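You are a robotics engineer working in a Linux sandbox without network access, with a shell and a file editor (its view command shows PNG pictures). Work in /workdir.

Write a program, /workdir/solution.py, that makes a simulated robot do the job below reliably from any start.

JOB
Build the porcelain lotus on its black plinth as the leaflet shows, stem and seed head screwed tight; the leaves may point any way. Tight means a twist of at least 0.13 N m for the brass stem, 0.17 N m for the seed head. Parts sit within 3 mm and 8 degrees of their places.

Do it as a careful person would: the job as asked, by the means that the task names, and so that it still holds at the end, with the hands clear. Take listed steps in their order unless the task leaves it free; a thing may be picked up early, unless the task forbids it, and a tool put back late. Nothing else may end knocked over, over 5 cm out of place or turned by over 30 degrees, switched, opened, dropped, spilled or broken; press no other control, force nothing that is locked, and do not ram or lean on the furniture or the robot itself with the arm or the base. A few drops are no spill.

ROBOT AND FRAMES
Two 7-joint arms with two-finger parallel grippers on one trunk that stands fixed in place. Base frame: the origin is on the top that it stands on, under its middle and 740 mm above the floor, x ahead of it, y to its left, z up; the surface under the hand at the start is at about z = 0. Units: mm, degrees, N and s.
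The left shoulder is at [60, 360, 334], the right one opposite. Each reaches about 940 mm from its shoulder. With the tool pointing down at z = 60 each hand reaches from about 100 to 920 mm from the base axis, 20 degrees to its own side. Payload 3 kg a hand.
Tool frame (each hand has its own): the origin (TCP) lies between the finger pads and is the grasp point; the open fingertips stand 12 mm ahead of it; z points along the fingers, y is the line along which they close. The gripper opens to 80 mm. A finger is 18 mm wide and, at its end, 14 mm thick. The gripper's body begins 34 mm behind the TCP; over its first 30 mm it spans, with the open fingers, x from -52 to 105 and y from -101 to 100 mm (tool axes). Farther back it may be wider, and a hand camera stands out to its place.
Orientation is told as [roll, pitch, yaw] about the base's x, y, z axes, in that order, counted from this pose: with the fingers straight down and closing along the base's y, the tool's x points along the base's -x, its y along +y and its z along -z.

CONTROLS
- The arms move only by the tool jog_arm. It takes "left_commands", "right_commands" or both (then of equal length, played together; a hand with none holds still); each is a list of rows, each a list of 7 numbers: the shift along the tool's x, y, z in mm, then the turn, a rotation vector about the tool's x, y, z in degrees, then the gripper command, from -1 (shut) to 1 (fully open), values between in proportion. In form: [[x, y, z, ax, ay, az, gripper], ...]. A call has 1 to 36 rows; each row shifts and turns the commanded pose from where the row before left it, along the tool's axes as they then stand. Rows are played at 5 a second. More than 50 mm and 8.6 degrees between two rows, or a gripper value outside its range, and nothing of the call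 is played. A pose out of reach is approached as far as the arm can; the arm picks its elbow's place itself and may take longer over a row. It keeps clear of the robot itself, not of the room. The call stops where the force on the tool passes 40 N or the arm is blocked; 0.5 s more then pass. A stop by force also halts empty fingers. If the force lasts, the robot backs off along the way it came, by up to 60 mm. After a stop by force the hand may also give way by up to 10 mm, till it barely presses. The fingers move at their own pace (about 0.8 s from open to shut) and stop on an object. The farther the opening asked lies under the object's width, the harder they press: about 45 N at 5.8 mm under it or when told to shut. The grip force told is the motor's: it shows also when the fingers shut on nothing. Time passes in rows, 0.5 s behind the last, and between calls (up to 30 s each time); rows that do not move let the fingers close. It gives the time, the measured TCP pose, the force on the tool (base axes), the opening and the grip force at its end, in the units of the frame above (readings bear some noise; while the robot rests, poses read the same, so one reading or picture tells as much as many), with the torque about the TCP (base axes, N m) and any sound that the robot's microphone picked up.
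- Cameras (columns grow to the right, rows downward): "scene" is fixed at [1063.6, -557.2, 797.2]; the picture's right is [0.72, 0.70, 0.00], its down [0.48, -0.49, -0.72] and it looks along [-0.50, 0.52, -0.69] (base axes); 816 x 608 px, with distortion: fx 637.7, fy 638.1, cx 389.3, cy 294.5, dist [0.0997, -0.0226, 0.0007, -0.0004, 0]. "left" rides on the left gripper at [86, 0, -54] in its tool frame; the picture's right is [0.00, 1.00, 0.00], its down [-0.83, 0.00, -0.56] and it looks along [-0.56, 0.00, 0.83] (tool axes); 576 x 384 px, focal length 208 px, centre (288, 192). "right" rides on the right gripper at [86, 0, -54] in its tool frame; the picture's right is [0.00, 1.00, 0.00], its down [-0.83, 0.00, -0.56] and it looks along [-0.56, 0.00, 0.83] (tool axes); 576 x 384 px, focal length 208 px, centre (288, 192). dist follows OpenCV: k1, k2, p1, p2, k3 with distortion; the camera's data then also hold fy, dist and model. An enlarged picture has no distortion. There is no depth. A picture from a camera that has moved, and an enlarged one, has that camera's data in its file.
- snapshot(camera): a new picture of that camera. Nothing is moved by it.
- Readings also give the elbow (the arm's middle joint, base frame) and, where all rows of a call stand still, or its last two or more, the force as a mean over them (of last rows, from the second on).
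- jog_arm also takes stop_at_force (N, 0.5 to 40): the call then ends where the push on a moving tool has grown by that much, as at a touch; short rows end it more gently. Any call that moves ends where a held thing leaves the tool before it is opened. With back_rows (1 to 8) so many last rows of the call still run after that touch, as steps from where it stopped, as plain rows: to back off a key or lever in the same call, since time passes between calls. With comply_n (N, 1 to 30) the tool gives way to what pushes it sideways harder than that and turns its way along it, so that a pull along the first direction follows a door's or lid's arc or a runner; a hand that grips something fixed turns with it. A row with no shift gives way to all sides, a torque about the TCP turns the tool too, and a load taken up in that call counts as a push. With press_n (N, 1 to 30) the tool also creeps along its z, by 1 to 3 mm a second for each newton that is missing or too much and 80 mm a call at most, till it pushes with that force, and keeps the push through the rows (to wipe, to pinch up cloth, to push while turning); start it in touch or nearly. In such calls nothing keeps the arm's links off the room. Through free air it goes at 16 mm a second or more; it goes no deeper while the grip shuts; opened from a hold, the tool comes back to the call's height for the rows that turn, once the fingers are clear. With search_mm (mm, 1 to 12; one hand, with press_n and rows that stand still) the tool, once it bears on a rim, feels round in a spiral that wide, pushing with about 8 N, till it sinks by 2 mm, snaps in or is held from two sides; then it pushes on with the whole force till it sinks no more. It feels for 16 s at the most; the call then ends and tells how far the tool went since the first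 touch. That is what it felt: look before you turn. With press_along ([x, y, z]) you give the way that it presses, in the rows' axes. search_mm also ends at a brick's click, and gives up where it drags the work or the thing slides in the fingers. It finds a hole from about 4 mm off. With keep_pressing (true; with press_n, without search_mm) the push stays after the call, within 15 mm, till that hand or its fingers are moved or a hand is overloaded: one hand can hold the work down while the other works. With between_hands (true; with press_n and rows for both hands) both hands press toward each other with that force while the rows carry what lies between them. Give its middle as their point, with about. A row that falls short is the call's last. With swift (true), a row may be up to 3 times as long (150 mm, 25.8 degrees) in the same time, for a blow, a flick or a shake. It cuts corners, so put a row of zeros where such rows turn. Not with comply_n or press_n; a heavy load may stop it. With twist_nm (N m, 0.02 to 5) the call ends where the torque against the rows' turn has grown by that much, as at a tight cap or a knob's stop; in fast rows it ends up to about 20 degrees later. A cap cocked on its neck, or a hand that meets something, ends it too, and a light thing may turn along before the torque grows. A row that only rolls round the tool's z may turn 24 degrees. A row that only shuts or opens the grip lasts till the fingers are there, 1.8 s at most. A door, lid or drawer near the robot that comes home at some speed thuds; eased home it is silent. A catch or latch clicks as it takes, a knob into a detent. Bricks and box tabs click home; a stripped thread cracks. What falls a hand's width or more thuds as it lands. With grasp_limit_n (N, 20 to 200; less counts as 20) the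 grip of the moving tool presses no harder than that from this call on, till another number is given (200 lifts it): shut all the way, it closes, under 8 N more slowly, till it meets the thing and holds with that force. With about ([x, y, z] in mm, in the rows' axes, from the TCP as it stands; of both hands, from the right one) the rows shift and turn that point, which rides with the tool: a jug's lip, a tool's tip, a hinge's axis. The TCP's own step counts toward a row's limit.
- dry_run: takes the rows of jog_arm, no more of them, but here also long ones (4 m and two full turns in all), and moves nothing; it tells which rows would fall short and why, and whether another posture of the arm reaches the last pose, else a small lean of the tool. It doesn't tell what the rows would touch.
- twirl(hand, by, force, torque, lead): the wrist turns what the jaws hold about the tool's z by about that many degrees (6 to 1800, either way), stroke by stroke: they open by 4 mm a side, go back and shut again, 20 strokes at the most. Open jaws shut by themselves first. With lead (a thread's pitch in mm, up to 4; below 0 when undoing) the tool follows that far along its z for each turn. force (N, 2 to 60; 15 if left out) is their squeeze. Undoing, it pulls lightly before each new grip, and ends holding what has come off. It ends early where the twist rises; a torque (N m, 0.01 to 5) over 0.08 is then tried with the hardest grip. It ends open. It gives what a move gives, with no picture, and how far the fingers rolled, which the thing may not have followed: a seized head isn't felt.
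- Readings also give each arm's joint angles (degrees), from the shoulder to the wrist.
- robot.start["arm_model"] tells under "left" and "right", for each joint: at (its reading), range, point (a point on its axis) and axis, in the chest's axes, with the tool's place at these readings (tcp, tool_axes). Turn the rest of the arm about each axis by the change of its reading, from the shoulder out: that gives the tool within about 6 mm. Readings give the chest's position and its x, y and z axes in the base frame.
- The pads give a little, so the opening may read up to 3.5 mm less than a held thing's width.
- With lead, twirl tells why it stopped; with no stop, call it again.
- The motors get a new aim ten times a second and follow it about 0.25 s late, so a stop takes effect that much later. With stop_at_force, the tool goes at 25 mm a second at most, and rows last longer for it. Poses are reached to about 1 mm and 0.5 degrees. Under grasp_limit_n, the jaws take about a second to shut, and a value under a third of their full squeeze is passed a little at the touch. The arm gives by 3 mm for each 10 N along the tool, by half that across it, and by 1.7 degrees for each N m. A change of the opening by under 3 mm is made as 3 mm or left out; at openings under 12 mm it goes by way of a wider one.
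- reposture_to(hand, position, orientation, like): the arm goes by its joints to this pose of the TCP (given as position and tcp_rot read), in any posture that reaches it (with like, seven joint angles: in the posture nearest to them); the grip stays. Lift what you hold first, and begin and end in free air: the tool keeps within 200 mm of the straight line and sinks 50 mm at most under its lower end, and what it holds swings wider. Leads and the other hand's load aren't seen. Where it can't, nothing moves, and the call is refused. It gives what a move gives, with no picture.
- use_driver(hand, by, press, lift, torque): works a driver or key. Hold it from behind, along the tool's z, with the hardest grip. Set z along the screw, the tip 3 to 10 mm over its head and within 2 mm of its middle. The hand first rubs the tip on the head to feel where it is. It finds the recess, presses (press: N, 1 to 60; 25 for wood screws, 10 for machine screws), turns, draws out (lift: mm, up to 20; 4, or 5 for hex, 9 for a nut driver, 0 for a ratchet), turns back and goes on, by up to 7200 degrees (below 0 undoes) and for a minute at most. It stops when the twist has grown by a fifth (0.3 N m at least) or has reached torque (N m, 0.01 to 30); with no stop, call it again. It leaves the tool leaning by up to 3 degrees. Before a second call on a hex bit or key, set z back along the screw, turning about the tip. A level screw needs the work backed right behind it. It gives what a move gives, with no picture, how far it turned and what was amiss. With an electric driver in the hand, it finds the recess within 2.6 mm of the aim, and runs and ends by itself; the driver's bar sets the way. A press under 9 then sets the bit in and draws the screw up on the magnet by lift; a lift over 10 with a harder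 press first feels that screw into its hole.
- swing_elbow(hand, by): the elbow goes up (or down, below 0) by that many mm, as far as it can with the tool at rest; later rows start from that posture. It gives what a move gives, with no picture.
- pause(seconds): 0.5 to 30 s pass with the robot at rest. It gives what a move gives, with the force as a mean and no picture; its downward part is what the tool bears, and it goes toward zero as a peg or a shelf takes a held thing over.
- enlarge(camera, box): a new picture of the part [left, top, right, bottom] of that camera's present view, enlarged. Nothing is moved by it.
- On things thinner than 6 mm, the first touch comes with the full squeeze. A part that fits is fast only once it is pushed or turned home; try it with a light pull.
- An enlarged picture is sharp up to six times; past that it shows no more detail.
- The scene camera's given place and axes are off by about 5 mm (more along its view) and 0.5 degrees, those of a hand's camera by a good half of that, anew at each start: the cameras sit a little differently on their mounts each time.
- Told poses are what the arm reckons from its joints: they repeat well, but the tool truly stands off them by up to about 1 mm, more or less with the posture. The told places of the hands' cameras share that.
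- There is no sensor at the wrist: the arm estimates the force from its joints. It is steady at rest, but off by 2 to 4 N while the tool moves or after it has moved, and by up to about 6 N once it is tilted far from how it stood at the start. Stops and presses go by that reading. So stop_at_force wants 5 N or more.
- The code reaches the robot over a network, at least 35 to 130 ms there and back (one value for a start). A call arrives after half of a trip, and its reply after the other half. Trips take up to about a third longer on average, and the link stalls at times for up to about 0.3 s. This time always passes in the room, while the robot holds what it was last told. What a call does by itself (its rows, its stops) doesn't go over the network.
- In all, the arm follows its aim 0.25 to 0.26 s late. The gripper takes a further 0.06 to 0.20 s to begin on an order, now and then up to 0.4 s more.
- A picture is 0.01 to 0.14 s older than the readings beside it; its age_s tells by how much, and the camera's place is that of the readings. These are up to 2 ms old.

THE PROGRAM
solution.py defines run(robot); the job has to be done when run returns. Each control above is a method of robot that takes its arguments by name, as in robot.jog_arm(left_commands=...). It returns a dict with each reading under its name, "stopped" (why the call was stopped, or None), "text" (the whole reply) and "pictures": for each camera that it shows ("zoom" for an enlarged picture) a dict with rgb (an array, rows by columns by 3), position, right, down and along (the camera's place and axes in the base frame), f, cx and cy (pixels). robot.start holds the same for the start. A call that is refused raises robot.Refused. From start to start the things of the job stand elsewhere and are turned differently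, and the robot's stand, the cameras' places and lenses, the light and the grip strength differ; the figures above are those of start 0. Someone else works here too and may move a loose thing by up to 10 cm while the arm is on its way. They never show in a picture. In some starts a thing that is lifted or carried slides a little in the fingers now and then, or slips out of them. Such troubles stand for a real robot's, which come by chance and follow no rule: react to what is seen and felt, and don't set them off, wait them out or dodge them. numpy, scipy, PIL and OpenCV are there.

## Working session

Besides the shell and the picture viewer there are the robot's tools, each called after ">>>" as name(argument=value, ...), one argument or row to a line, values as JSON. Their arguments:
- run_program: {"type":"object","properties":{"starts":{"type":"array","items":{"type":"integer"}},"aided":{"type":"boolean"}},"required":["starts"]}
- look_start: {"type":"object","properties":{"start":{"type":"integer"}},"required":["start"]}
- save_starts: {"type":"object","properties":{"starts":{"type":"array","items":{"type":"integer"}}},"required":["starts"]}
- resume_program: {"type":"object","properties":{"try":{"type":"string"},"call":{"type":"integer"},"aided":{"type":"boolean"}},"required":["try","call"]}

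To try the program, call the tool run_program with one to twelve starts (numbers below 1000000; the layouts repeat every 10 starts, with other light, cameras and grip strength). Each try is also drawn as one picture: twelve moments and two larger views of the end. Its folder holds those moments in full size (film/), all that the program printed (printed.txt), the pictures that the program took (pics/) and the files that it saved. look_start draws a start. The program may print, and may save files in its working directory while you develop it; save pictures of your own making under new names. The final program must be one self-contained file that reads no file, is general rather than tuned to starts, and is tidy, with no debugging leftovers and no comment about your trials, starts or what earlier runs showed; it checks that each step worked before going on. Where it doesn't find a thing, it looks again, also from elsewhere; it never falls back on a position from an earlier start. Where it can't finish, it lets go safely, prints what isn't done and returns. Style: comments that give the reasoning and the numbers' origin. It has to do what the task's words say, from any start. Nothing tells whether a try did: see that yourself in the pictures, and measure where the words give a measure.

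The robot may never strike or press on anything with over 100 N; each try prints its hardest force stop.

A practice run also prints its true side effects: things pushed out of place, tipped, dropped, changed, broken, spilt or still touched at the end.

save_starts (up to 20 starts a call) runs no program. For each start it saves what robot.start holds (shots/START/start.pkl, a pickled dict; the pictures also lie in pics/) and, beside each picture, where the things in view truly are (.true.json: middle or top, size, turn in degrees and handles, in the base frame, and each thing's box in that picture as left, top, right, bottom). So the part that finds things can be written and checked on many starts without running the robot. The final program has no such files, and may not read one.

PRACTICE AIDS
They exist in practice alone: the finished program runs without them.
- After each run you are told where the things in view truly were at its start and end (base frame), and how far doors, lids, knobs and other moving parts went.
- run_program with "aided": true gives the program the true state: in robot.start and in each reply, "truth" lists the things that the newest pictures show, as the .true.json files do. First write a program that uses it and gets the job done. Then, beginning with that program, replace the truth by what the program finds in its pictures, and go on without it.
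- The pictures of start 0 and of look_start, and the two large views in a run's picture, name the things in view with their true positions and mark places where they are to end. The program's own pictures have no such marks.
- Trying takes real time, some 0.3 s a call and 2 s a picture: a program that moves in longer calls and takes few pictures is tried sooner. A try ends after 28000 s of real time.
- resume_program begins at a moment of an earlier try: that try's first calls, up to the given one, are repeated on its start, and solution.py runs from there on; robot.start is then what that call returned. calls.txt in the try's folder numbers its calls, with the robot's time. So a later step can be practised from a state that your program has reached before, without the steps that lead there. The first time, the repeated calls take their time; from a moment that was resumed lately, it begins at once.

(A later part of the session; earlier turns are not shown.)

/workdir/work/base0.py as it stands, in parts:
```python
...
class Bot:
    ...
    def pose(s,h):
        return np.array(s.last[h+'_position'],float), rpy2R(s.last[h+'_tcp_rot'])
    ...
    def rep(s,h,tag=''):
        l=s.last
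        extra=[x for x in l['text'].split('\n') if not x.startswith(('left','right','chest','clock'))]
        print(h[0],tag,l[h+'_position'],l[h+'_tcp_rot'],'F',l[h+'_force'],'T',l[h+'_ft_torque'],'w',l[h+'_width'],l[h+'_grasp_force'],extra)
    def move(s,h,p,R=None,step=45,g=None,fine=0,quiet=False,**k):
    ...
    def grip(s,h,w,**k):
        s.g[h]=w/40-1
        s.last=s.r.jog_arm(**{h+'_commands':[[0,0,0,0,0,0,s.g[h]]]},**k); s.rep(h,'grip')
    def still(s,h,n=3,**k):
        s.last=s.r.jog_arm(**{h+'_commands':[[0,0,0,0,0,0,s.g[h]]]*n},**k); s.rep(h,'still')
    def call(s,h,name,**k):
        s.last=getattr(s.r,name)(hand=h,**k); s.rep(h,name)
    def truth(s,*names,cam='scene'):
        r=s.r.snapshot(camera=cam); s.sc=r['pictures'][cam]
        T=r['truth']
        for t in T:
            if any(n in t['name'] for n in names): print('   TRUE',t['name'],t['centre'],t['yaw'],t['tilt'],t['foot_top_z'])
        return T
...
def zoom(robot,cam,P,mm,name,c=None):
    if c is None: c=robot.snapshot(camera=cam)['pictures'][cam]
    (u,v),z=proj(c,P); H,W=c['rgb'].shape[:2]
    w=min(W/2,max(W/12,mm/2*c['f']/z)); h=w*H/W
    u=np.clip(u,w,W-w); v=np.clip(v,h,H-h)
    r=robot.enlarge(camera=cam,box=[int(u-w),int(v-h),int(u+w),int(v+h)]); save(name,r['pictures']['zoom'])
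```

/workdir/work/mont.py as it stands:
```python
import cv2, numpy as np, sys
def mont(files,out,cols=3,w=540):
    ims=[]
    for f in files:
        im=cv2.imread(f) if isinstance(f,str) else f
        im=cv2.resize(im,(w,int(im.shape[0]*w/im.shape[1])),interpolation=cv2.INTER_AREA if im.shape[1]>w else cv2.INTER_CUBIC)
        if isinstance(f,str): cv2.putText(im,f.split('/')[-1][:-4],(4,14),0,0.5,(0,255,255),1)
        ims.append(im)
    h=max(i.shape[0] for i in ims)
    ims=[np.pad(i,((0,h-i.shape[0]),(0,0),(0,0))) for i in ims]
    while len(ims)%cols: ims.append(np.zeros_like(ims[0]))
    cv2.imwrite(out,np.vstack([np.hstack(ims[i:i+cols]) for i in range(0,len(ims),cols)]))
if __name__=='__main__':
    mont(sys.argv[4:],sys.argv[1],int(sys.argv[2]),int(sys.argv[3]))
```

```bash
cd /workdir; cat > work/kin.py <<'EOF'
import numpy as np, pickle
from scipy.spatial.transform import Rotation as Rot
R0=np.diag([-1.,1,-1])
def D(yaw=0,pitch=0): return Rot.from_euler('xyz',[0,pitch,yaw],degrees=True).as_matrix()@R0
M=pickle.load(open('/workdir/shots/0/start.pkl','rb'))['arm_model']
def fk(h,q):
    m=M[h]; R=np.eye(3); t=np.array([0,0,334.]); P=[];A=[]
    for p,a,q0,qi in zip(m['point'],m['axis'],m['at'],q):
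        p=np.array(p);a=np.array(a)
        P.append(R@p+t);A.append(R@a)
        Q=Rot.from_rotvec(a*np.radians(qi-q0)).as_matrix()
        t=t+R@(p-Q@p); R=R@Q
    return R@np.array(m['tcp'])+t, R@np.array(m['tool_axes']).T, np.array(P), np.array(A)
def ik(h,p,R,q,it=30):
    q=np.array(q,float)
    for i in range(it):
        p0,Rr,P,A=fk(h,q)
        e=np.r_[(p-p0)/300,Rot.from_matrix(R@Rr.T).as_rotvec()]
        J=np.vstack([np.cross(A,p0-P).T/300,A.T])
        Ji=J.T@np.linalg.inv(J@J.T+1e-4*np.eye(6))
        n=np.zeros(7); n[2]=-np.radians(q[2])*.3
        q+=np.degrees(np.clip(Ji@e+(np.eye(7)-Ji@J)@n,-.3,.3))
    return q,np.linalg.norm(e)
if __name__=='__main__':
    h='right'
    for p in ([470,-10,220],[470,-10,110],[699,-320,18],[400,-440,18]):
      for pitch in (36,78):
        if pitch>50 and p[2]<50: continue
        print(p,pitch)
        for yaw in (-120,-90,-60,-30,0,45,90,135,180,210,240):
            q=M[h]['at']
            for f in np.linspace(0,1,8): q,e=ik(h,np.array(p),D(yaw*f,0),q,8)
            for f in np.linspace(0,1,6): q,e=ik(h,np.array(p),D(yaw,pitch*f),q,10)
            lim=np.array(M[h]['range']); mg=np.minimum(q-lim[:,0],lim[:,1]-q)
            print('  ',yaw,np.round(q).astype(int).tolist(),'margin',int(mg.min()),'j',mg.argmin()+1,'' if e<.01 else 'FAR')
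EOF
python3 work/kin.py
cat work/base0.py > solution.py; cat >> solution.py <<'EOF'
def run(robot):
    b=Bot(robot); h='right'; L='left'
    S=np.array([469.9,-10.6])
    b.g[h]=15/40-1
    # side view of the left gripper
    c=robot.snapshot(camera='scene')['pictures']['scene']
    p=np.array([650,200,200.]); y=c['position']-p; y/=np.linalg.norm(y); y=-y
    x=np.cross(y,[0,0,-1.]); x/=np.linalg.norm(x); R=np.c_[x,y,np.cross(x,y)]
    b.move(L,p,R,g=-1,fine=1); zoom(robot,'scene',p-R[:,2]*60+R[:,0]*20,260,'side',c)
    pickle.dump(b.pose(L),open('sidepose.pkl','wb'))
    RL=D(45,55); P=np.array([470+40,-10+40,60.])
    b.move(L,P+[60,60,100],RL)
    b.move(L,P,RL)
    b.move(L,P-[0,0,20],RL,step=4,stop_at_force=6)
    b.still(L,4,press_n=20,press_along=[float(v) for v in RL.T@[0,0,-1]],keep_pressing=True)
    zoom(robot,'scene',[*S,130],450,'hold',c)
    b.call(h,'twirl',by=1800,force=20,torque=0.25,lead=1.25); b.g[h]=b.last[h+'_width']/40-1
    print(b.last['left_force'],b.last["right joints allow a turn about the tool's z of"] if "right joints allow a turn about the tool's z of" in b.last else '')
    b.truth('brass','plinth')
    p,R=b.pose(h)
    b.move(h,p,D(120),fine=1)
    b.grip(h,0,grasp_limit_n=200)
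    for i in range(12):
        b.last=robot.jog_arm(right_commands=[[0,0,0,0,0,2.5,-1]]*2+[[0,0,0,0,0,0,-1]]*2); b.rep(h,'roll')
        if i%3==2: b.truth('brass','plinth')
    for i in range(8):
        b.last=robot.jog_arm(right_commands=[[0,0,0,0,0,-2.5,-1]]*2+[[0,0,0,0,0,0,-1]]*2); b.rep(h,'unroll')
        if i%2==1: b.truth('brass')
EOF
```

```text
[470, -10, 220] 36
   -120 [45, 3, 1, 140, 79, 8, 91] margin 28 j 7 
   -90 [37, 3, 0, 137, 63, 32, 74] margin 36 j 4 
   -60 [32, 9, 0, 128, 47, 53, 59] margin 46 j 4 
   -30 [31, 16, 0, 115, 33, 72, 44] margin 59 j 4 
   0 [34, 24, 0, 102, 19, 86, 27] margin 71 j 4 
   45 [41, 28, 0, 94, -2, 94, -3] margin 71 j 2 
   90 [49, 22, 0, 106, -23, 82, -32] margin 68 j 4 
   135 [50, 10, 0, 125, -44, 57, -56] margin 48 j 4 
   180 [41, 3, 0, 139, -68, 25, -79] margin 35 j 4 
   210 [37, 4, -5, 139, -81, 1, -97] margin 33 j 6 
   240 [45, 3, 1, 140, 79, 8, -269] margin -60 j 7 
[470, -10, 220] 78
   -120 [35, 4, -1, 148, 148, 53, 15] margin 16 j 5 
   -90 [24, 10, 0, 140, 105, 68, 29] margin 34 j 4 
   -60 [19, 22, 0, 122, 74, 86, 35] margin 52 j 4 
   -30 [21, 36, 0, 98, 53, 107, 36] margin 62 j 2 
   0 [27, 52, 0, 70, 35, 129, 31] margin 47 j 2 
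   45 [45, 63, -5, 42, -2, 147, -7] margin 31 j 6 FAR
   90 [56, 47, -1, 79, -40, 123, -33] margin 52 j 2 
   135 [62, 25, 0, 118, -70, 90, -36] margin 56 j 4 
   180 [54, 8, 1, 143, -117, 63, -26] margin 30 j 4 
   210 [59, 32, -12, 148, 18, -76, -174] margin -42 j 6 
   240 [35, 4, -1, 148, 148, 53, -345] margin -135 j 7 
[470, -10, 110] 36
   -120 [-12, 34, 53, 145, 24, -22, 123] margin -4 j 7 
   -90 [37, 19, 1, 133, 82, 27, 53] margin 41 j 4 
   -60 [32, 22, 1, 127, 56, 45, 48] margin 47 j 4 
   -30 [31, 28, 0, 115, 36, 61, 37] margin 58 j 4 
   0 [34, 33, 0, 104, 20, 74, 23] margin 65 j 2 
   45 [41, 37, 0, 97, -2, 82, -3] margin 62 j 2 
   90 [48, 32, 0, 107, -24, 71, -28] margin 66 j 4 
   135 [49, 23, -1, 125, -51, 48, -46] margin 49 j 4 
   180 [42, 19, -2, 133, -92, 22, -53] margin 40 j 4 
   210 [60, 24, -14, 147, 11, -25, -173] margin 7 j 6 
   240 [-11, 34, 52, 145, 22, -22, -235] margin -25 j 7 
[470, -10, 110] 78
   -120 [25, 53, 3, 135, -32, -83, 174] margin -54 j 7 
   -90 [23, 28, 0, 134, 109, 71, 17] margin 39 j 4 
   -60 [19, 37, 1, 117, 75, 83, 26] margin 57 j 4 
   -30 [21, 49, 1, 94, 51, 102, 30] margin 50 j 2 
   0 [27, 63, 1, 65, 33, 123, 26] margin 35 j 2 
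   45 [43, 81, -3, 30, -2, 147, -5] margin 17 j 2 FAR
   90 [56, 59, -1, 74, -38, 117, -28] margin 40 j 2 
   135 [62, 39, -1, 113, -70, 87, -27] margin 60 j 2 
   180 [56, 26, 0, 138, -120, 69, -14] margin 36 j 4 
   210 [48, 53, -1, 136, 17, -86, -176] margin -53 j 6 
   240 [25, 53, 3, 135, -32, -83, -186] margin -49 j 6 
[699, -320, 18] 36
   -120 [-4, 43, 5, 108, 71, 29, 55] margin 55 j 2 
   -90 [-5, 47, 2, 98, 48, 49, 49] margin 51 j 2 
   -60 [-5, 54, 1, 83, 31, 68, 38] margin 44 j 2 
   -30 [-2, 63, 0, 66, 16, 84, 22] margin 36 j 2 
   0 [3, 68, 0, 55, 2, 93, 3] margin 31 j 2 
   45 [10, 60, -1, 70, -20, 81, -27] margin 38 j 2 
   90 [13, 49, -2, 95, -44, 54, -47] margin 50 j 2 
   135 [11, 43, -7, 109, -78, 23, -56] margin 56 j 2 
   180 [9, 47, -5, 121, 1, -24, -175] margin 9 j 6 
   210 [-31, 52, 32, 120, -2, -15, -223] margin -14 j 7 
   240 [-5, 43, 6, 108, 71, 29, -305] margin -95 j 7 
[400, -440, 18] 36
   -120 [-21, 19, 0, 153, 88, 36, 14] margin 21 j 4 
   -90 [-23, 22, 0, 148, 56, 41, 15] margin 26 j 4 
   -60 [-21, 24, 0, 142, 30, 47, 12] margin 31 j 4 
   -30 [-16, 26, 0, 138, 10, 52, 5] margin 35 j 4 
   0 [-10, 26, 0, 138, -8, 52, -4] margin 35 j 4 
   45 [-4, 23, 0, 144, -39, 45, -14] margin 29 j 4 
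   90 [-4, 20, -1, 152, -83, 36, -14] margin 21 j 4 
   135 [10, 40, -2, 164, 35, -53, -155] margin -20 j 6 
   180 [-22, 43, -1, 166, -15, -64, -191] margin -30 j 6 
   210 [-41, 39, 0, 161, -51, -46, -206] margin -12 j 6 
   240 [-101, 51, 47, 157, -51, 5, -249] margin -40 j 7 
```

>>> resume_program(
  try="005_start4",
  call=25,
  aided=true,
)

```text
start 4: the program ran to its end; ended at 127 s after 42 calls; force stops 0; side effects: lo plinth is still touched; lo stem is still touched; picture: runs/007_start4/film.png
truly, at the start (base frame, mm): lotus plinth middle [470.0, -10.0, 21.0], turned 90.0 degrees; stem bead middle [620.0, -220.0, 19.0], turned 90.0 degrees; large lotus leaf middle [608.0, -327.0, 17.0], turned -92.0 degrees; stem bead middle [555.0, -220.0, 19.0], turned 90.0 degrees; small lotus leaf middle [512.0, -321.0, 17.0], turned -86.0 degrees; stem bead middle [490.0, -220.0, 19.0], turned 90.0 degrees; sepal ring middle [425.0, -383.0, 16.0], turned -69.0 degrees; widest petal ring middle [400.0, 373.0, 32.0], turned -63.0 degrees; wide petal ring middle [615.0, 249.0, 30.0], turned 103.0 degrees; narrow petal ring middle [544.0, 456.0, 16.0], turned 98.0 degrees; smallest petal ring middle [497.0, 223.0, 22.0], turned 93.0 degrees; brass stem middle [395.0, -230.0, 101.0], turned 180.0 degrees; seed head middle [402.0, 219.0, 23.0], turned -177.0 degrees; petal board middle [513.0, 299.0, 5.0], turned 93.0 degrees; stem board middle [495.0, -300.0, 10.0], turned 90.0 degrees; lotus leaflet middle [174.0, 17.0, 133.0], turned 90.0 degrees
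truly, at the end (base frame, mm): lotus plinth middle [470.0, -11.0, 20.0], turned 90.0 degrees; stem bead middle [620.0, -220.0, 19.0], turned 90.0 degrees; large lotus leaf middle [608.0, -327.0, 17.0], turned -92.0 degrees; stem bead middle [555.0, -220.0, 19.0], turned 90.0 degrees; small lotus leaf middle [512.0, -321.0, 17.0], turned -86.0 degrees; stem bead middle [490.0, -220.0, 19.0], turned 90.0 degrees; sepal ring middle [425.0, -383.0, 16.0], turned -69.0 degrees; widest petal ring middle [400.0, 373.0, 32.0], turned -63.0 degrees; wide petal ring middle [615.0, 249.0, 30.0], turned 103.0 degrees; narrow petal ring middle [544.0, 456.0, 16.0], turned 98.0 degrees; smallest petal ring middle [497.0, 223.0, 22.0], turned 93.0 degrees; brass stem middle [470.0, -11.0, 122.0], turned 119.0 degrees; seed head middle [402.0, 219.0, 23.0], turned -177.0 degrees; petal board middle [513.0, 299.0, 5.0], turned 93.0 degrees; lotus leaflet middle [174.0, 17.0, 133.0], turned 90.0 degrees; stem board middle [495.0, -300.0, 10.0], turned 90.0 degrees
0, -11.0, 20.0] 90.0 0 [0.0, 41.0]
   TRUE brass stem [470.0, -11.0, 122.0] 123.0 0 [31.0, 212.0]
r roll [469.7, -10.5, 185.8] [0.0, -1.0, -70.4] F [-1.8, 0.4, 0.8] T [0.33, -0.07, -0.05] w 7.9 23.9 []
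r roll [469.7, -10.5, 185.8] [0.0, -1.0, -75.4] F [-1.9, -0.8, -0.1] T [0.16, -0.09, -0.15] w 7.9 23.8 []
r roll [469.8, -10.6, 185.8] [0.0, -1.0, -80.0] F [-0.8, -0.6, 1.1] T [0.26, -0.09, -0.24] w 7.9 23.9 []
   TRUE lotus plinth [470.0, -11.0, 20.0] 90.0 0 [0.0, 41.0]
   TRUE brass stem [470.0, -11.0, 122.0] 108.0 0 [31.0, 212.0]
r roll [469.7, -10.6, 185.8] [0.2, -0.9, -85.5] F [-1.1, 0.6, 1.8] T [0.27, -0.07, -0.09] w 7.9 23.4 []
r roll [469.8, -10.6, 185.8] [0.0, -0.8, -90.2] F [-0.2, 1.1, 1.5] T [0.08, 0.1, -0.21] w 7.9 24.2 []
r roll [469.7, -10.5, 185.7] [0.3, -0.8, -95.1] F [0.5, 0.7, 2.5] T [0.05, 0.01, -0.25] w 7.9 24.2 []
   TRUE lotus plinth [470.0, -11.0, 20.0] 90.0 0 [0.0, 41.0]
   TRUE brass stem [470.0, -11.0, 122.0] 94.0 0 [31.0, 212.0]
r roll [469.8, -10.5, 185.7] [0.2, -0.8, -99.9] F [-0.2, -1.2, 2.4] T [0.47, 0.0, -0.19] w 7.9 23.9 []
r roll [469.8, -10.5, 185.7] [0.3, -0.9, -105.0] F [2.1, -0.9, 2.0] T [0.43, 0.27, -0.21] w 7.9 24.1 []
r roll [469.9, -10.6, 185.7] [0.3, -0.7, -110.5] F [-1.0, 1.3, 2.0] T [0.17, 0.1, -0.02] w 7.9 24.1 []
   TRUE lotus plinth [470.0, -11.0, 20.0] 90.0 0 [0.0, 41.0]
   TRUE brass stem [470.0, -11.0, 121.0] 79.0 0 [31.0, 212.0]
r unroll [469.9, -10.5, 185.7] [0.3, -0.8, -105.5] F [-0.6, -0.3, 3.0] T [0.38, 0.04, -0.15] w 7.9 23.9 []
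r unroll [469.9, -10.6, 185.7] [0.2, -0.7, -100.0] F [0.3, -0.6, 1.5] T [0.11, 0.26, -0.05] w 7.9 23.9 []
   TRUE brass stem [470.0, -11.0, 122.0] 89.0 0 [31.0, 212.0]
r unroll [469.9, -10.6, 185.7] [0.2, -0.7, -95.3] F [-1.8, -1.2, 1.8] T [0.27, -0.08, -0.04] w 7.9 23.9 []
r unroll [469.8, -10.6, 185.8] [0.1, -0.7, -90.3] F [-1.0, -0.6, 1.4] T [0.05, -0.12, -0.05] w 7.9 23.9 []
   TRUE brass stem [470.0, -11.0, 122.0] 99.0 0 [31.0, 212.0]
r unroll [469.8, -10.6, 185.8] [0.1, -0.7, -85.4] F [0.0, -2.0, 1.4] T [0.27, -0.02, -0.14] w 7.9 23.7 []
r unroll [469.8, -10.6, 185.8] [0.1, -0.7, -80.5] F [-0.3, 0.5, 1.1] T [0.06, 0.12, -0.1] w 7.9 24.8 []
   TRUE brass stem [470.0, -11.0, 122.0] 109.0 0 [31.0, 212.0]
r unroll [469.8, -10.6, 185.8] [0.0, -0.7, -75.5] F [-0.6, -0.7, 1.4] T [0.02, -0.03, -0.05] w 7.9 24.2 []
r unroll [469.7, -10.6, 185.8] [0.0, -0.8, -70.0] F [-1.6, -0.7, 1.7] T [0.3, -0.1, -0.04] w 7.9 24.2 []
   TRUE brass stem [470.0, -11.0, 122.0] 119.0 0 [31.0, 212.0]
```

```bash
cd /workdir/runs/007_start4; head -16 printed.txt | cut -c1-330; cat > ../../work/side.py <<'EOF'
import pickle,cv2,numpy as np
c=pickle.load(open('side.pkl','rb')); p,R=pickle.load(open('sidepose.pkl','rb'))
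s=3
xs,zs=np.meshgrid(np.arange(-80,130,1/s),np.arange(-160,30,1/s))
P=p+xs[...,None]*R[:,0]+zs[...,None]*R[:,2]-c['position']
z=P@c['along']; u=c['cx']+c['f']*(P@c['right'])/z; v=c['cy']+c['f']*(P@c['down'])/z
im=cv2.remap(c['rgb'][...,::-1].copy(),u.astype('f'),v.astype('f'),cv2.INTER_CUBIC)
for x in range(-80,130,20): cv2.line(im,((x+80)*s,0),((x+80)*s,570),(255,0,0) if x else (0,0,255),1); cv2.putText(im,str(x),((x+80)*s,10),0,.4,(0,255,255))
for z in range(-160,30,20): cv2.line(im,(0,(z+160)*s),(630,(z+160)*s),(255,0,0) if z else (0,0,255),1); cv2.putText(im,str(z),(0,(z+160)*s),0,.4,(0,255,255))
cv2.imwrite('grid.png',im)
EOF
python3 ../../work/side.py;  python3 ../../work/mont.py ../../work/a.png 2 700 grid.png hold.png
```

```text
l [650.0, 200.0, 200.0] [650.3, 199.4, 200.6] [-15.3, -0.2, 21.4] F [0.9, 1.0, 0.2] T [-0.04, 0.0, -0.09] w 0.0 16.5 []
l [570.0, 90.0, 160.0] [569.9, 90.2, 161.4] [0.2, 54.9, 45.3] F [1.7, 2.8, -1.2] T [-0.09, 0.15, 0.13] w 0.0 16.9 []
l [510.0, 30.0, 60.0] [508.4, 30.2, 59.6] [0.0, 55.9, 44.7] F [2.4, 1.2, -0.3] T [0.02, 0.14, -0.16] w 0.0 16.4 []
l [510.0, 30.0, 40.0] [510.1, 29.8, 45.5] [-0.2, 54.7, 44.8] F [2.2, 1.9, -0.9] T [-0.01, 0.13, -0.1] w 0.0 16.5 []
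l still [513.0, 28.8, 44.4] [-0.7, 54.9, 44.5] F [1.2, 2.5, 25.2] T [-0.35, 0.33, 0.01] w 0.0 16.2 ['the left forearm leant on something, up to 9 N']
r twirl [469.5, -10.4, 185.8] [-0.1, -1.0, -51.7] F [-1.3, -0.6, 1.5] T [0.32, -0.08, 0.09] w 7.9 18.8 ['fingers rolled: 0.0', 'strokes: 0', 'stopped: the wrist has no room to roll']
[2.1, 1.9, 18.6] 
   TRUE lotus plinth [470.0, -11.0, 20.0] 90.0 0 [0.0, 41.0]
   TRUE brass stem [470.0, -11.0, 122.0] 138.0 0 [31.0, 212.0]
r [469.5, -10.4, 185.8] [469.6, -10.5, 185.9] [-0.1, -1.0, -50.1] F [-1.6, -1.3, 1.0] T [0.41, -0.12, 0.02] w 7.9 1.2 []
r grip [469.6, -10.5, 185.9] [-0.1, -1.0, -50.1] F [-1.4, -1.2, 1.0] T [0.41, -0.12, 0.01] w 7.9 24.3 []
r roll [469.7, -10.5, 185.9] [-0.1, -1.0, -55.2] F [-3.5, -1.2, 1.5] T [0.17, -0.2, -0.2] w 7.9 23.8 []
r roll [469.6, -10.5, 185.9] [-0.1, -1.1, -60.2] F [0.2, 0.4, 1.6] T [0.22, 0.1, -0.03] w 7.9 23.8 []
r roll [469.6, -10.5, 185.9] [0.0, -1.1, -65.3] F [-0.3, 0.6, 0.7] T [-0.03, 0.14, -0.17] w 7.9 23.6 []
   TRUE lotus plinth [470.0, -11.0, 20.0] 90.0 0 [0.0, 41.0]
   TRUE brass stem [470.0, -11.0, 122.0] 123.0 0 [31.0, 212.0]
```

View /workdir/work/a.png

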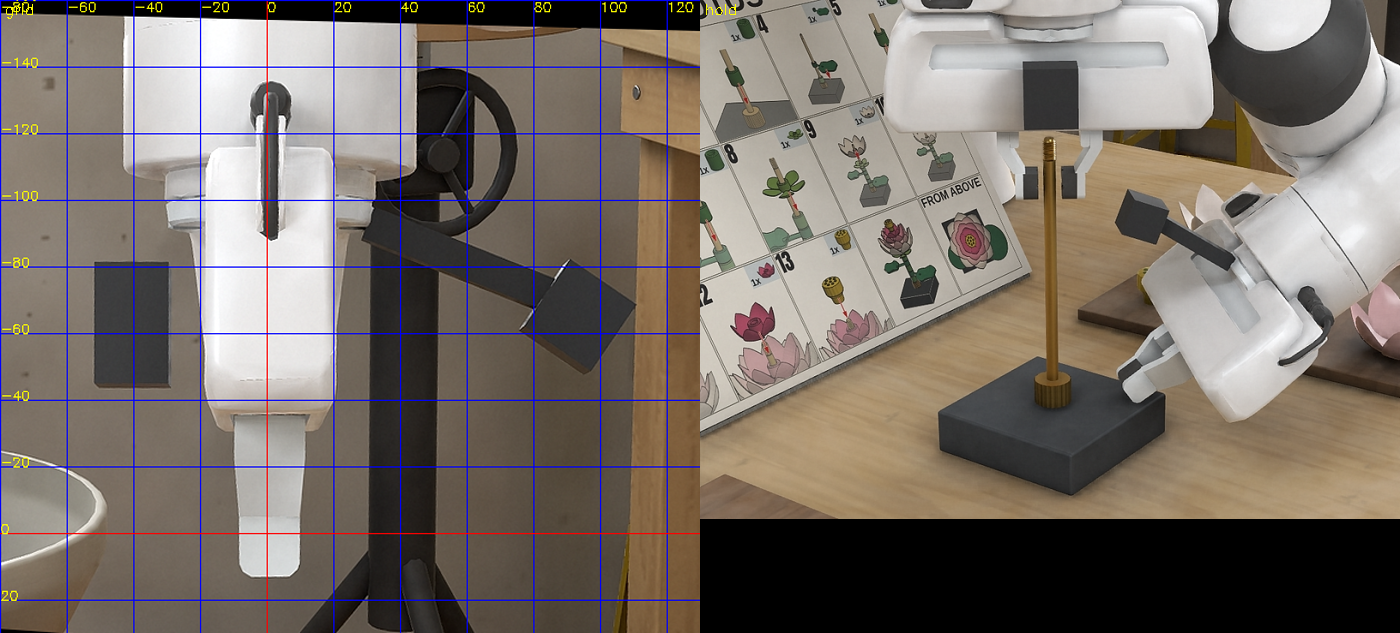

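```bash
cd /workdir; cat work/base0.py > solution.py; cat >> solution.py <<'EOF'
def run(robot):
    b=Bot(robot); h='right'; L='left'
    S=np.array([469.9,-10.6])
    b.g[h]=15/40-1
    c=robot.snapshot(camera='scene')['pictures']['scene']
    RL=D(80,66); P=np.array([470+8,-10+42,60.])
    b.move(L,P+[20,120,130],RL,g=-1)
    b.move(L,P+[0,0,30],RL)
    b.move(L,P-[0,0,12],RL,fine=1)
    b.still(L,4,press_n=15,press_along=[float(v) for v in RL.T@[0,0,-1]],keep_pressing=True)
    print(b.last['left_joint angles'])
    zoom(robot,'scene',[*S,130],550,'hold',c)
    b.call(h,'twirl',by=1800,force=20,torque=0.25,lead=1.25); b.g[h]=b.last[h+'_width']/40-1
    print(b.last['left_force'])
    b.truth('brass','plinth')
    b.call(h,'twirl',by=200,force=60,torque=0.3,lead=0); b.g[h]=b.last[h+'_width']/40-1
    b.truth('brass','plinth')
    b.move(h,[*S,185],D(60),fine=1)
    b.grip(h,0,grasp_limit_n=200)
    for tw in (0.1,0.14,0.2):
        b.last=robot.jog_arm(right_commands=[[0,0,0,0,0,2,-1]]*20,twist_nm=tw); b.rep(h,'roll')
        b.truth('brass')
    b.grip(h,30)
    b.move(h,[*S,280],None)
    b.move(L,P+[0,0,30],RL)
    b.move(L,P+[20,200,160],RL)
    b.move(L,[450,300,280],D())
EOF
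```

```text
(no output)
```

>>> resume_program(
  try="005_start4",
  call=25,
  aided=true,
)

```text
start 4: the program ran to its end; ended at 166 s after 25 calls; force stops 0; side effects: none; picture: runs/008_start4/film.png
truly, at the start (base frame, mm): lotus plinth middle [470.0, -10.0, 21.0], turned 90.0 degrees; stem bead middle [620.0, -220.0, 19.0], turned 90.0 degrees; large lotus leaf middle [608.0, -327.0, 17.0], turned -92.0 degrees; stem bead middle [555.0, -220.0, 19.0], turned 90.0 degrees; small lotus leaf middle [512.0, -321.0, 17.0], turned -86.0 degrees; stem bead middle [490.0, -220.0, 19.0], turned 90.0 degrees; sepal ring middle [425.0, -383.0, 16.0], turned -69.0 degrees; widest petal ring middle [400.0, 373.0, 32.0], turned -63.0 degrees; wide petal ring middle [615.0, 249.0, 30.0], turned 103.0 degrees; narrow petal ring middle [544.0, 456.0, 16.0], turned 98.0 degrees; smallest petal ring middle [497.0, 223.0, 22.0], turned 93.0 degrees; brass stem middle [395.0, -230.0, 101.0], turned 180.0 degrees; seed head middle [402.0, 219.0, 23.0], turned -177.0 degrees; petal board middle [513.0, 299.0, 5.0], turned 93.0 degrees; stem board middle [495.0, -300.0, 10.0], turned 90.0 degrees; lotus leaflet middle [174.0, 17.0, 133.0], turned 90.0 degrees
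truly, at the end (base frame, mm): lotus plinth middle [470.0, -11.0, 21.0], turned 90.0 degrees; stem bead middle [620.0, -220.0, 19.0], turned 90.0 degrees; large lotus leaf middle [608.0, -327.0, 17.0], turned -92.0 degrees; stem bead middle [555.0, -220.0, 19.0], turned 90.0 degrees; small lotus leaf middle [512.0, -321.0, 17.0], turned -86.0 degrees; stem bead middle [490.0, -220.0, 19.0], turned 90.0 degrees; sepal ring middle [425.0, -383.0, 16.0], turned -69.0 degrees; widest petal ring middle [400.0, 373.0, 32.0], turned -63.0 degrees; wide petal ring middle [615.0, 249.0, 30.0], turned 103.0 degrees; narrow petal ring middle [544.0, 456.0, 16.0], turned 98.0 degrees; smallest petal ring middle [497.0, 223.0, 22.0], turned 93.0 degrees; brass stem middle [470.0, -11.0, 121.0], turned -166.0 degrees; seed head middle [402.0, 219.0, 23.0], turned -177.0 degrees; petal board middle [513.0, 299.0, 5.0], turned 93.0 degrees; lotus leaflet middle [174.0, 17.0, 133.0], turned 90.0 degrees; stem board middle [495.0, -300.0, 10.0], turned 90.0 degrees
0, 48.0] [478.0, 32.0, 47.4] [0.6, 66.0, 80.7] F [1.9, 1.2, -1.1] T [-0.07, 0.09, -0.22] w 0.0 16.4 []
l still [479.1, 31.8, 43.1] [-0.2, 66.5, 79.9] F [2.0, 3.3, 16.3] T [-0.3, 0.08, -0.02] w 0.0 16.2 []
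[5.1, 37.5, 17.2, 126.0, 87.7, 55.0, 19.5]
r twirl [469.8, -10.8, 184.5] [0.0, 0.8, 101.6] F [-1.6, -0.2, 2.6] T [0.17, -0.01, -0.27] w 15.0 0.1 ['fingers rolled: 374.0', 'strokes: 5', 'stopped: it turns too hard, or the strokes slip, at about 0.13 N m']
[1.9, 1.8, 14.9]
   TRUE lotus plinth [470.0, -11.0, 21.0] 90.0 0 [0.0, 41.0]
   TRUE brass stem [470.0, -11.0, 121.0] -163.0 0 [30.0, 211.0]
r twirl [470.3, -12.7, 185.4] [-0.2, 0.7, 81.4] F [-1.3, 1.1, 1.3] T [0.07, -0.1, -0.18] w 15.0 0.0 ['fingers rolled: 200.0', 'strokes: 3']
   TRUE lotus plinth [470.0, -11.0, 21.0] 90.0 0 [0.0, 41.0]
   TRUE brass stem [470.0, -11.0, 121.0] -166.0 0 [30.0, 211.0]
r [469.9, -10.6, 185.0] [469.6, -10.7, 184.9] [0.0, -0.3, 60.2] F [-1.8, 0.0, 2.3] T [0.18, 0.03, -0.14] w 15.0 0.0 []
r grip [469.6, -10.8, 184.8] [0.0, -0.3, 60.2] F [-1.4, -0.4, 2.4] T [0.21, 0.02, -0.15] w 7.9 23.6 []
r roll [469.7, -10.8, 184.8] [0.0, -0.3, 59.4] F [-2.1, -0.3, 1.8] T [0.29, -0.1, -0.3] w 7.9 23.9 ['stopped in row 2 (right hand): the torque grew by the amount asked; the commanded pose is now the measured one']
   TRUE brass stem [470.0, -11.0, 121.0] -166.0 0 [30.0, 211.0]
r roll [469.7, -10.8, 184.8] [0.0, -0.3, 58.7] F [-2.1, -1.1, 1.5] T [0.1, -0.04, -0.14] w 7.9 23.8 ['stopped in row 2 (right hand): the torque grew by the amount asked; the commanded pose is now the measured one']
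   TRUE brass stem [470.0, -11.0, 121.0] -166.0 0 [30.0, 211.0]
r roll [469.8, -10.7, 184.8] [0.0, -0.2, 48.5] F [0.9, -1.2, 0.6] T [0.25, 0.07, -0.21] w 8.0 24.5 ['stopped in row 7 (right hand): the torque grew by the amount asked; the commanded pose is now the measured one']
   TRUE brass stem [470.0, -11.0, 121.0] -166.0 0 [30.0, 211.0]
r grip [469.7, -10.7, 184.9] [0.0, -0.3, 48.5] F [1.0, -1.2, 0.3] T [0.25, 0.06, -0.08] w 30.0 0.1 []
r [469.9, -10.6, 280.0] [469.7, -10.2, 280.4] [0.0, -0.3, 48.5] F [-2.2, -0.1, 1.9] T [0.12, -0.13, -0.29] w 30.0 0.0 []
l [478.0, 32.0, 90.0] [476.3, 31.8, 85.7] [0.0, 65.6, 80.1] F [0.6, 1.3, -0.4] T [-0.06, 0.15, -0.18] w 0.0 16.9 []
l [498.0, 232.0, 220.0] [497.5, 231.8, 219.9] [-0.1, 65.6, 80.1] F [3.0, 2.0, -0.7] T [-0.02, 0.12, -0.31] w 0.0 16.6 []
l [450, 300, 280] [451.5, 300.1, 280.2] [-0.1, 0.4, -0.5] F [-0.1, -1.1, -0.8] T [0.12, -0.12, -0.01] w 0.0 16.6 []
```

```bash
cd /workdir/runs/008_start4; head -14 printed.txt | cut -c1-330; tail -2 calls.txt
```

```text
l [498.0, 152.0, 190.0] [497.3, 152.4, 190.1] [0.1, 65.8, 80.1] F [1.5, 1.7, 0.6] T [0.1, 0.03, -0.1] w 0.0 16.6 []
l [478.0, 32.0, 90.0] [478.2, 31.0, 90.8] [-0.8, 66.3, 79.0] F [1.2, 3.7, -1.0] T [-0.09, 0.11, 0.06] w 0.0 16.5 []
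l [478.0, 32.0, 48.0] [478.0, 32.0, 47.4] [0.6, 66.0, 80.7] F [1.9, 1.2, -1.1] T [-0.07, 0.09, -0.22] w 0.0 16.4 []
l still [479.1, 31.8, 43.1] [-0.2, 66.5, 79.9] F [2.0, 3.3, 16.3] T [-0.3, 0.08, -0.02] w 0.0 16.2 []
[5.1, 37.5, 17.2, 126.0, 87.7, 55.0, 19.5]
r twirl [469.8, -10.8, 184.5] [0.0, 0.8, 101.6] F [-1.6, -0.2, 2.6] T [0.17, -0.01, -0.27] w 15.0 0.1 ['fingers rolled: 374.0', 'strokes: 5', 'stopped: it turns too hard, or the strokes slip, at about 0.13 N m']
[1.9, 1.8, 14.9]
   TRUE lotus plinth [470.0, -11.0, 21.0] 90.0 0 [0.0, 41.0]
   TRUE brass stem [470.0, -11.0, 121.0] -163.0 0 [30.0, 211.0]
r twirl [470.3, -12.7, 185.4] [-0.2, 0.7, 81.4] F [-1.3, 1.1, 1.3] T [0.07, -0.1, -0.18] w 15.0 0.0 ['fingers rolled: 200.0', 'strokes: 3']
   TRUE lotus plinth [470.0, -11.0, 21.0] 90.0 0 [0.0, 41.0]
   TRUE brass stem [470.0, -11.0, 121.0] -166.0 0 [30.0, 211.0]
r [469.9, -10.6, 185.0] [469.6, -10.7, 184.9] [0.0, -0.3, 60.2] F [-1.8, 0.0, 2.3] T [0.18, 0.03, -0.14] w 15.0 0.0 []
r grip [469.6, -10.8, 184.8] [0.0, -0.3, 60.2] F [-1.4, -0.4, 2.4] T [0.21, 0.02, -0.15] w 7.9 23.6 []
49 163.0 s jog_arm
50 166.2 s jog_arm
```

```bash
cd /workdir; cat work/base0.py > solution.py; cat >> solution.py <<'EOF'
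def run(robot):
    b=Bot(robot); h='right'; L='left'
    S=np.array([469.7,-10.6])
    c=robot.snapshot(camera='scene')['pictures']['scene']
    def put(h,P,base,dz,yaw,al,name,tag,zend,yaw2,w=32,lim=200):
        b.move(h,[*P,260],D(yaw,al),g=w/40-1,quiet=True)
        b.move(h,[*P,base+dz+50],D(yaw,al),quiet=True,fine=1)
        zoom(robot,h,[*P,base+dz],170,tag+'_pre')
        b.move(h,[*P,base+dz],D(yaw,al),step=5,stop_at_force=7,fine=1)
        b.grip(h,0,grasp_limit_n=lim)
        b.move(h,[*P,260],D(yaw,al),quiet=True)
        b.move(h,[*S,260],D(yaw2,al),quiet=True)
        b.move(h,[*S,216+dz],D(yaw2,al),fine=2,quiet=True)
        b.truth(name)
        zoom(robot,h,[*S,225],150,tag+'_held')
        b.move(h,[*S,zend],D(yaw2,al),step=4,stop_at_force=7)
        b.truth(name,'brass')
        zoom(robot,'scene',[*S,150],300,tag+'_low',c)
        b.grip(h,b.last[h+'_width']+8)
        p,R=b.pose(h)
        if al: b.move(h,p-R[:,2]*40,R,quiet=True); p,R=b.pose(h)
        b.move(h,[*p[:2],270],R,quiet=True)
        b.truth(name)
    def hub(C,yaw,L): a=np.radians(yaw); return np.array(C)-(L/2-9)*np.array([np.cos(a),np.sin(a)])
    put(h,[620,-220],10,17.5,0,40,'bead','b1',123,-60)
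    put(h,hub([608,-327],-92,111),10,17.5,-92,40,'large','l1',123,-90)
    put(h,[555,-220],10,17.5,0,40,'bead','b2',123,-60)
    put(h,hub([512,-321],-86,89),10,17.5,-86,40,'small lotus','l2',123,-70)
    put(h,[490,-220],10,17.5,0,40,'bead','b3',128,-60)
    a=np.radians(-69); P=np.array([425,-383])-3*np.array([np.cos(a),np.sin(a)])
    put(h,P,10,17.5,0,0,'sepal','se',180,0,w=26)
    b.move(h,[500,-300,300],D())
    put(L,[400,373],10,20,0,0,'widest','r1',180,0,w=26)
    put(L,[615,249],10,20,0,0,'wide p','r2',180,0,w=26)
    a=np.radians(98); P=np.array([544,456])-2*np.array([np.cos(a),np.sin(a)])
    put(L,P,0,20,0,0,'narrow','r3',185,0,w=24)
    put(L,[497,223],10,26,3,0,'smallest','r4',205,0,w=70,lim=20)
EOF
```

```text
(no output)
```

>>> resume_program(
  try="008_start4",
  call=50,
  aided=true,
)

```text
start 4: the program ran to its end; ended at 410 s after 225 calls; force stops 0; side effects: none; picture: runs/009_start4/film.png
truly, at the start (base frame, mm): lotus plinth middle [470.0, -10.0, 21.0], turned 90.0 degrees; stem bead middle [620.0, -220.0, 19.0], turned 90.0 degrees; large lotus leaf middle [608.0, -327.0, 17.0], turned -92.0 degrees; stem bead middle [555.0, -220.0, 19.0], turned 90.0 degrees; small lotus leaf middle [512.0, -321.0, 17.0], turned -86.0 degrees; stem bead middle [490.0, -220.0, 19.0], turned 90.0 degrees; sepal ring middle [425.0, -383.0, 16.0], turned -69.0 degrees; widest petal ring middle [400.0, 373.0, 32.0], turned -63.0 degrees; wide petal ring middle [615.0, 249.0, 30.0], turned 103.0 degrees; narrow petal ring middle [544.0, 456.0, 16.0], turned 98.0 degrees; smallest petal ring middle [497.0, 223.0, 22.0], turned 93.0 degrees; brass stem middle [395.0, -230.0, 101.0], turned 180.0 degrees; seed head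 middle [402.0, 219.0, 23.0], turned -177.0 degrees; petal board middle [513.0, 299.0, 5.0], turned 93.0 degrees; stem board middle [495.0, -300.0, 10.0], turned 90.0 degrees; lotus leaflet middle [174.0, 17.0, 133.0], turned 90.0 degrees
truly, at the end (base frame, mm): lotus plinth middle [470.0, -11.0, 21.0], turned 90.0 degrees; stem bead middle [470.0, -11.0, 55.0], turned 31.0 degrees; large lotus leaf middle [473.0, -57.0, 68.0], turned -87.0 degrees; stem bead middle [470.0, -11.0, 88.0], turned 32.0 degrees; small lotus leaf middle [483.0, -44.0, 101.0], turned -69.0 degrees; stem bead middle [470.0, -11.0, 119.0], turned 29.0 degrees; sepal ring middle [471.0, -13.0, 134.0], turned -67.0 degrees; widest petal ring middle [470.0, -11.0, 162.0], turned -63.0 degrees; wide petal ring middle [470.0, -11.0, 175.0], turned 102.0 degrees; narrow petal ring middle [470.0, -9.0, 187.0], turned 100.0 degrees; smallest petal ring middle [470.0, -11.0, 197.0], turned 89.0 degrees; brass stem middle [470.0, -11.0, 121.0], turned -166.0 degrees; seed head middle [402.0, 219.0, 23.0], turned -177.0 degrees; stem board middle [495.0, -300.0, 10.0], turned 90.0 degrees; lotus leaflet middle [174.0, 17.0, 133.0], turned 90.0 degrees; petal board middle [513.0, 299.0, 5.0], turned 93.0 degrees
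got"]
l grip [614.9, 249.0, 30.5] [0.1, 0.2, 0.3] F [0.8, 2.1, 1.0] T [-0.21, -0.06, 0.0] w 17.2 24.2 []
   TRUE wide petal ring [470.0, -11.0, 234.0] 102.0 0 [214.0, 254.0]
l [469.7, -10.6, 180.0] [469.8, -10.0, 179.5] [0.3, -0.2, 0.0] F [0.8, 0.2, 1.0] T [-0.01, 0.02, -0.03] w 17.2 24.1 []
   TRUE wide petal ring [470.0, -10.0, 179.0] 102.0 1 [158.0, 199.0]
   TRUE brass stem [470.0, -11.0, 121.0] -166.0 0 [30.0, 211.0]
l grip [469.8, -10.0, 179.5] [0.3, -0.2, 0.0] F [0.8, 0.5, 1.4] T [-0.01, 0.03, -0.03] w 25.1 0.1 []
   TRUE wide petal ring [470.0, -11.0, 175.0] 102.0 4 [151.0, 199.0]
l [544.3, 454.0, 20.0] [544.6, 454.4, 22.3] [0.0, 0.1, 0.1] F [1.4, 0.4, 0.9] T [-0.1, -0.12, -0.06] w 25.2 0.0 ["stopped in row 10 (left hand): the force on the tool changed by as much as was asked; the commanded pose now lies on the row's line, as far along as the tool got"]
l grip [543.8, 453.9, 22.5] [0.0, 0.1, 0.1] F [0.9, 0.8, 1.0] T [0.06, -0.05, -0.01] w 16.8 24.1 []
   TRUE narrow petal ring [469.0, -10.0, 229.0] 100.0 0 [213.0, 246.0]
l [469.7, -10.6, 185.0] [469.9, -10.5, 193.0] [0.2, 0.0, -0.2] F [1.5, 0.3, 1.0] T [-0.18, 0.17, -0.03] w 16.8 24.0 ["stopped in row 13 (left hand): the force on the tool changed by as much as was asked; the commanded pose now lies on the row's line, as far along as the tool got"]
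   TRUE narrow petal ring [469.0, -9.0, 187.0] 100.0 2 [170.0, 204.0]
   TRUE brass stem [470.0, -11.0, 121.0] -166.0 0 [30.0, 211.0]
l grip [469.5, -10.0, 193.0] [0.1, 0.0, -0.2] F [1.2, -1.1, 0.6] T [-0.19, 0.09, 0.01] w 24.4 0.0 []
   TRUE narrow petal ring [469.0, -9.0, 187.0] 100.0 4 [168.0, 205.0]
l [497, 223, 36] [497.0, 223.1, 36.4] [-0.1, -0.2, 3.2] F [0.1, 2.2, 2.9] T [-0.14, -0.05, 0.02] w 70.0 0.1 []
l grip [497.4, 223.0, 36.4] [0.3, 0.0, 3.2] F [1.5, 0.2, 0.0] T [-0.13, 0.02, 0.0] w 56.8 19.0 []
   TRUE smallest petal ring [468.0, -10.0, 228.0] 89.0 0 [215.0, 240.0]
l [469.7, -10.6, 205.0] [469.9, -10.8, 212.7] [0.3, 0.1, 0.0] F [1.6, 1.0, 1.6] T [0.09, -0.06, -0.1] w 56.8 18.8 ["stopped in row 10 (left hand): the force on the tool changed by as much as was asked; the commanded pose now lies on the row's line, as far along as the tool got"]
   TRUE smallest petal ring [469.0, -11.0, 198.0] 90.0 4 [184.0, 212.0]
   TRUE brass stem [470.0, -11.0, 121.0] -166.0 0 [30.0, 211.0]
l grip [469.9, -10.8, 212.8] [0.3, 0.1, 0.0] F [1.1, 0.7, 1.4] T [0.08, -0.04, -0.1] w 64.9 0.2 []
   TRUE smallest petal ring [470.0, -11.0, 197.0] 89.0 4 [183.0, 212.0]
```

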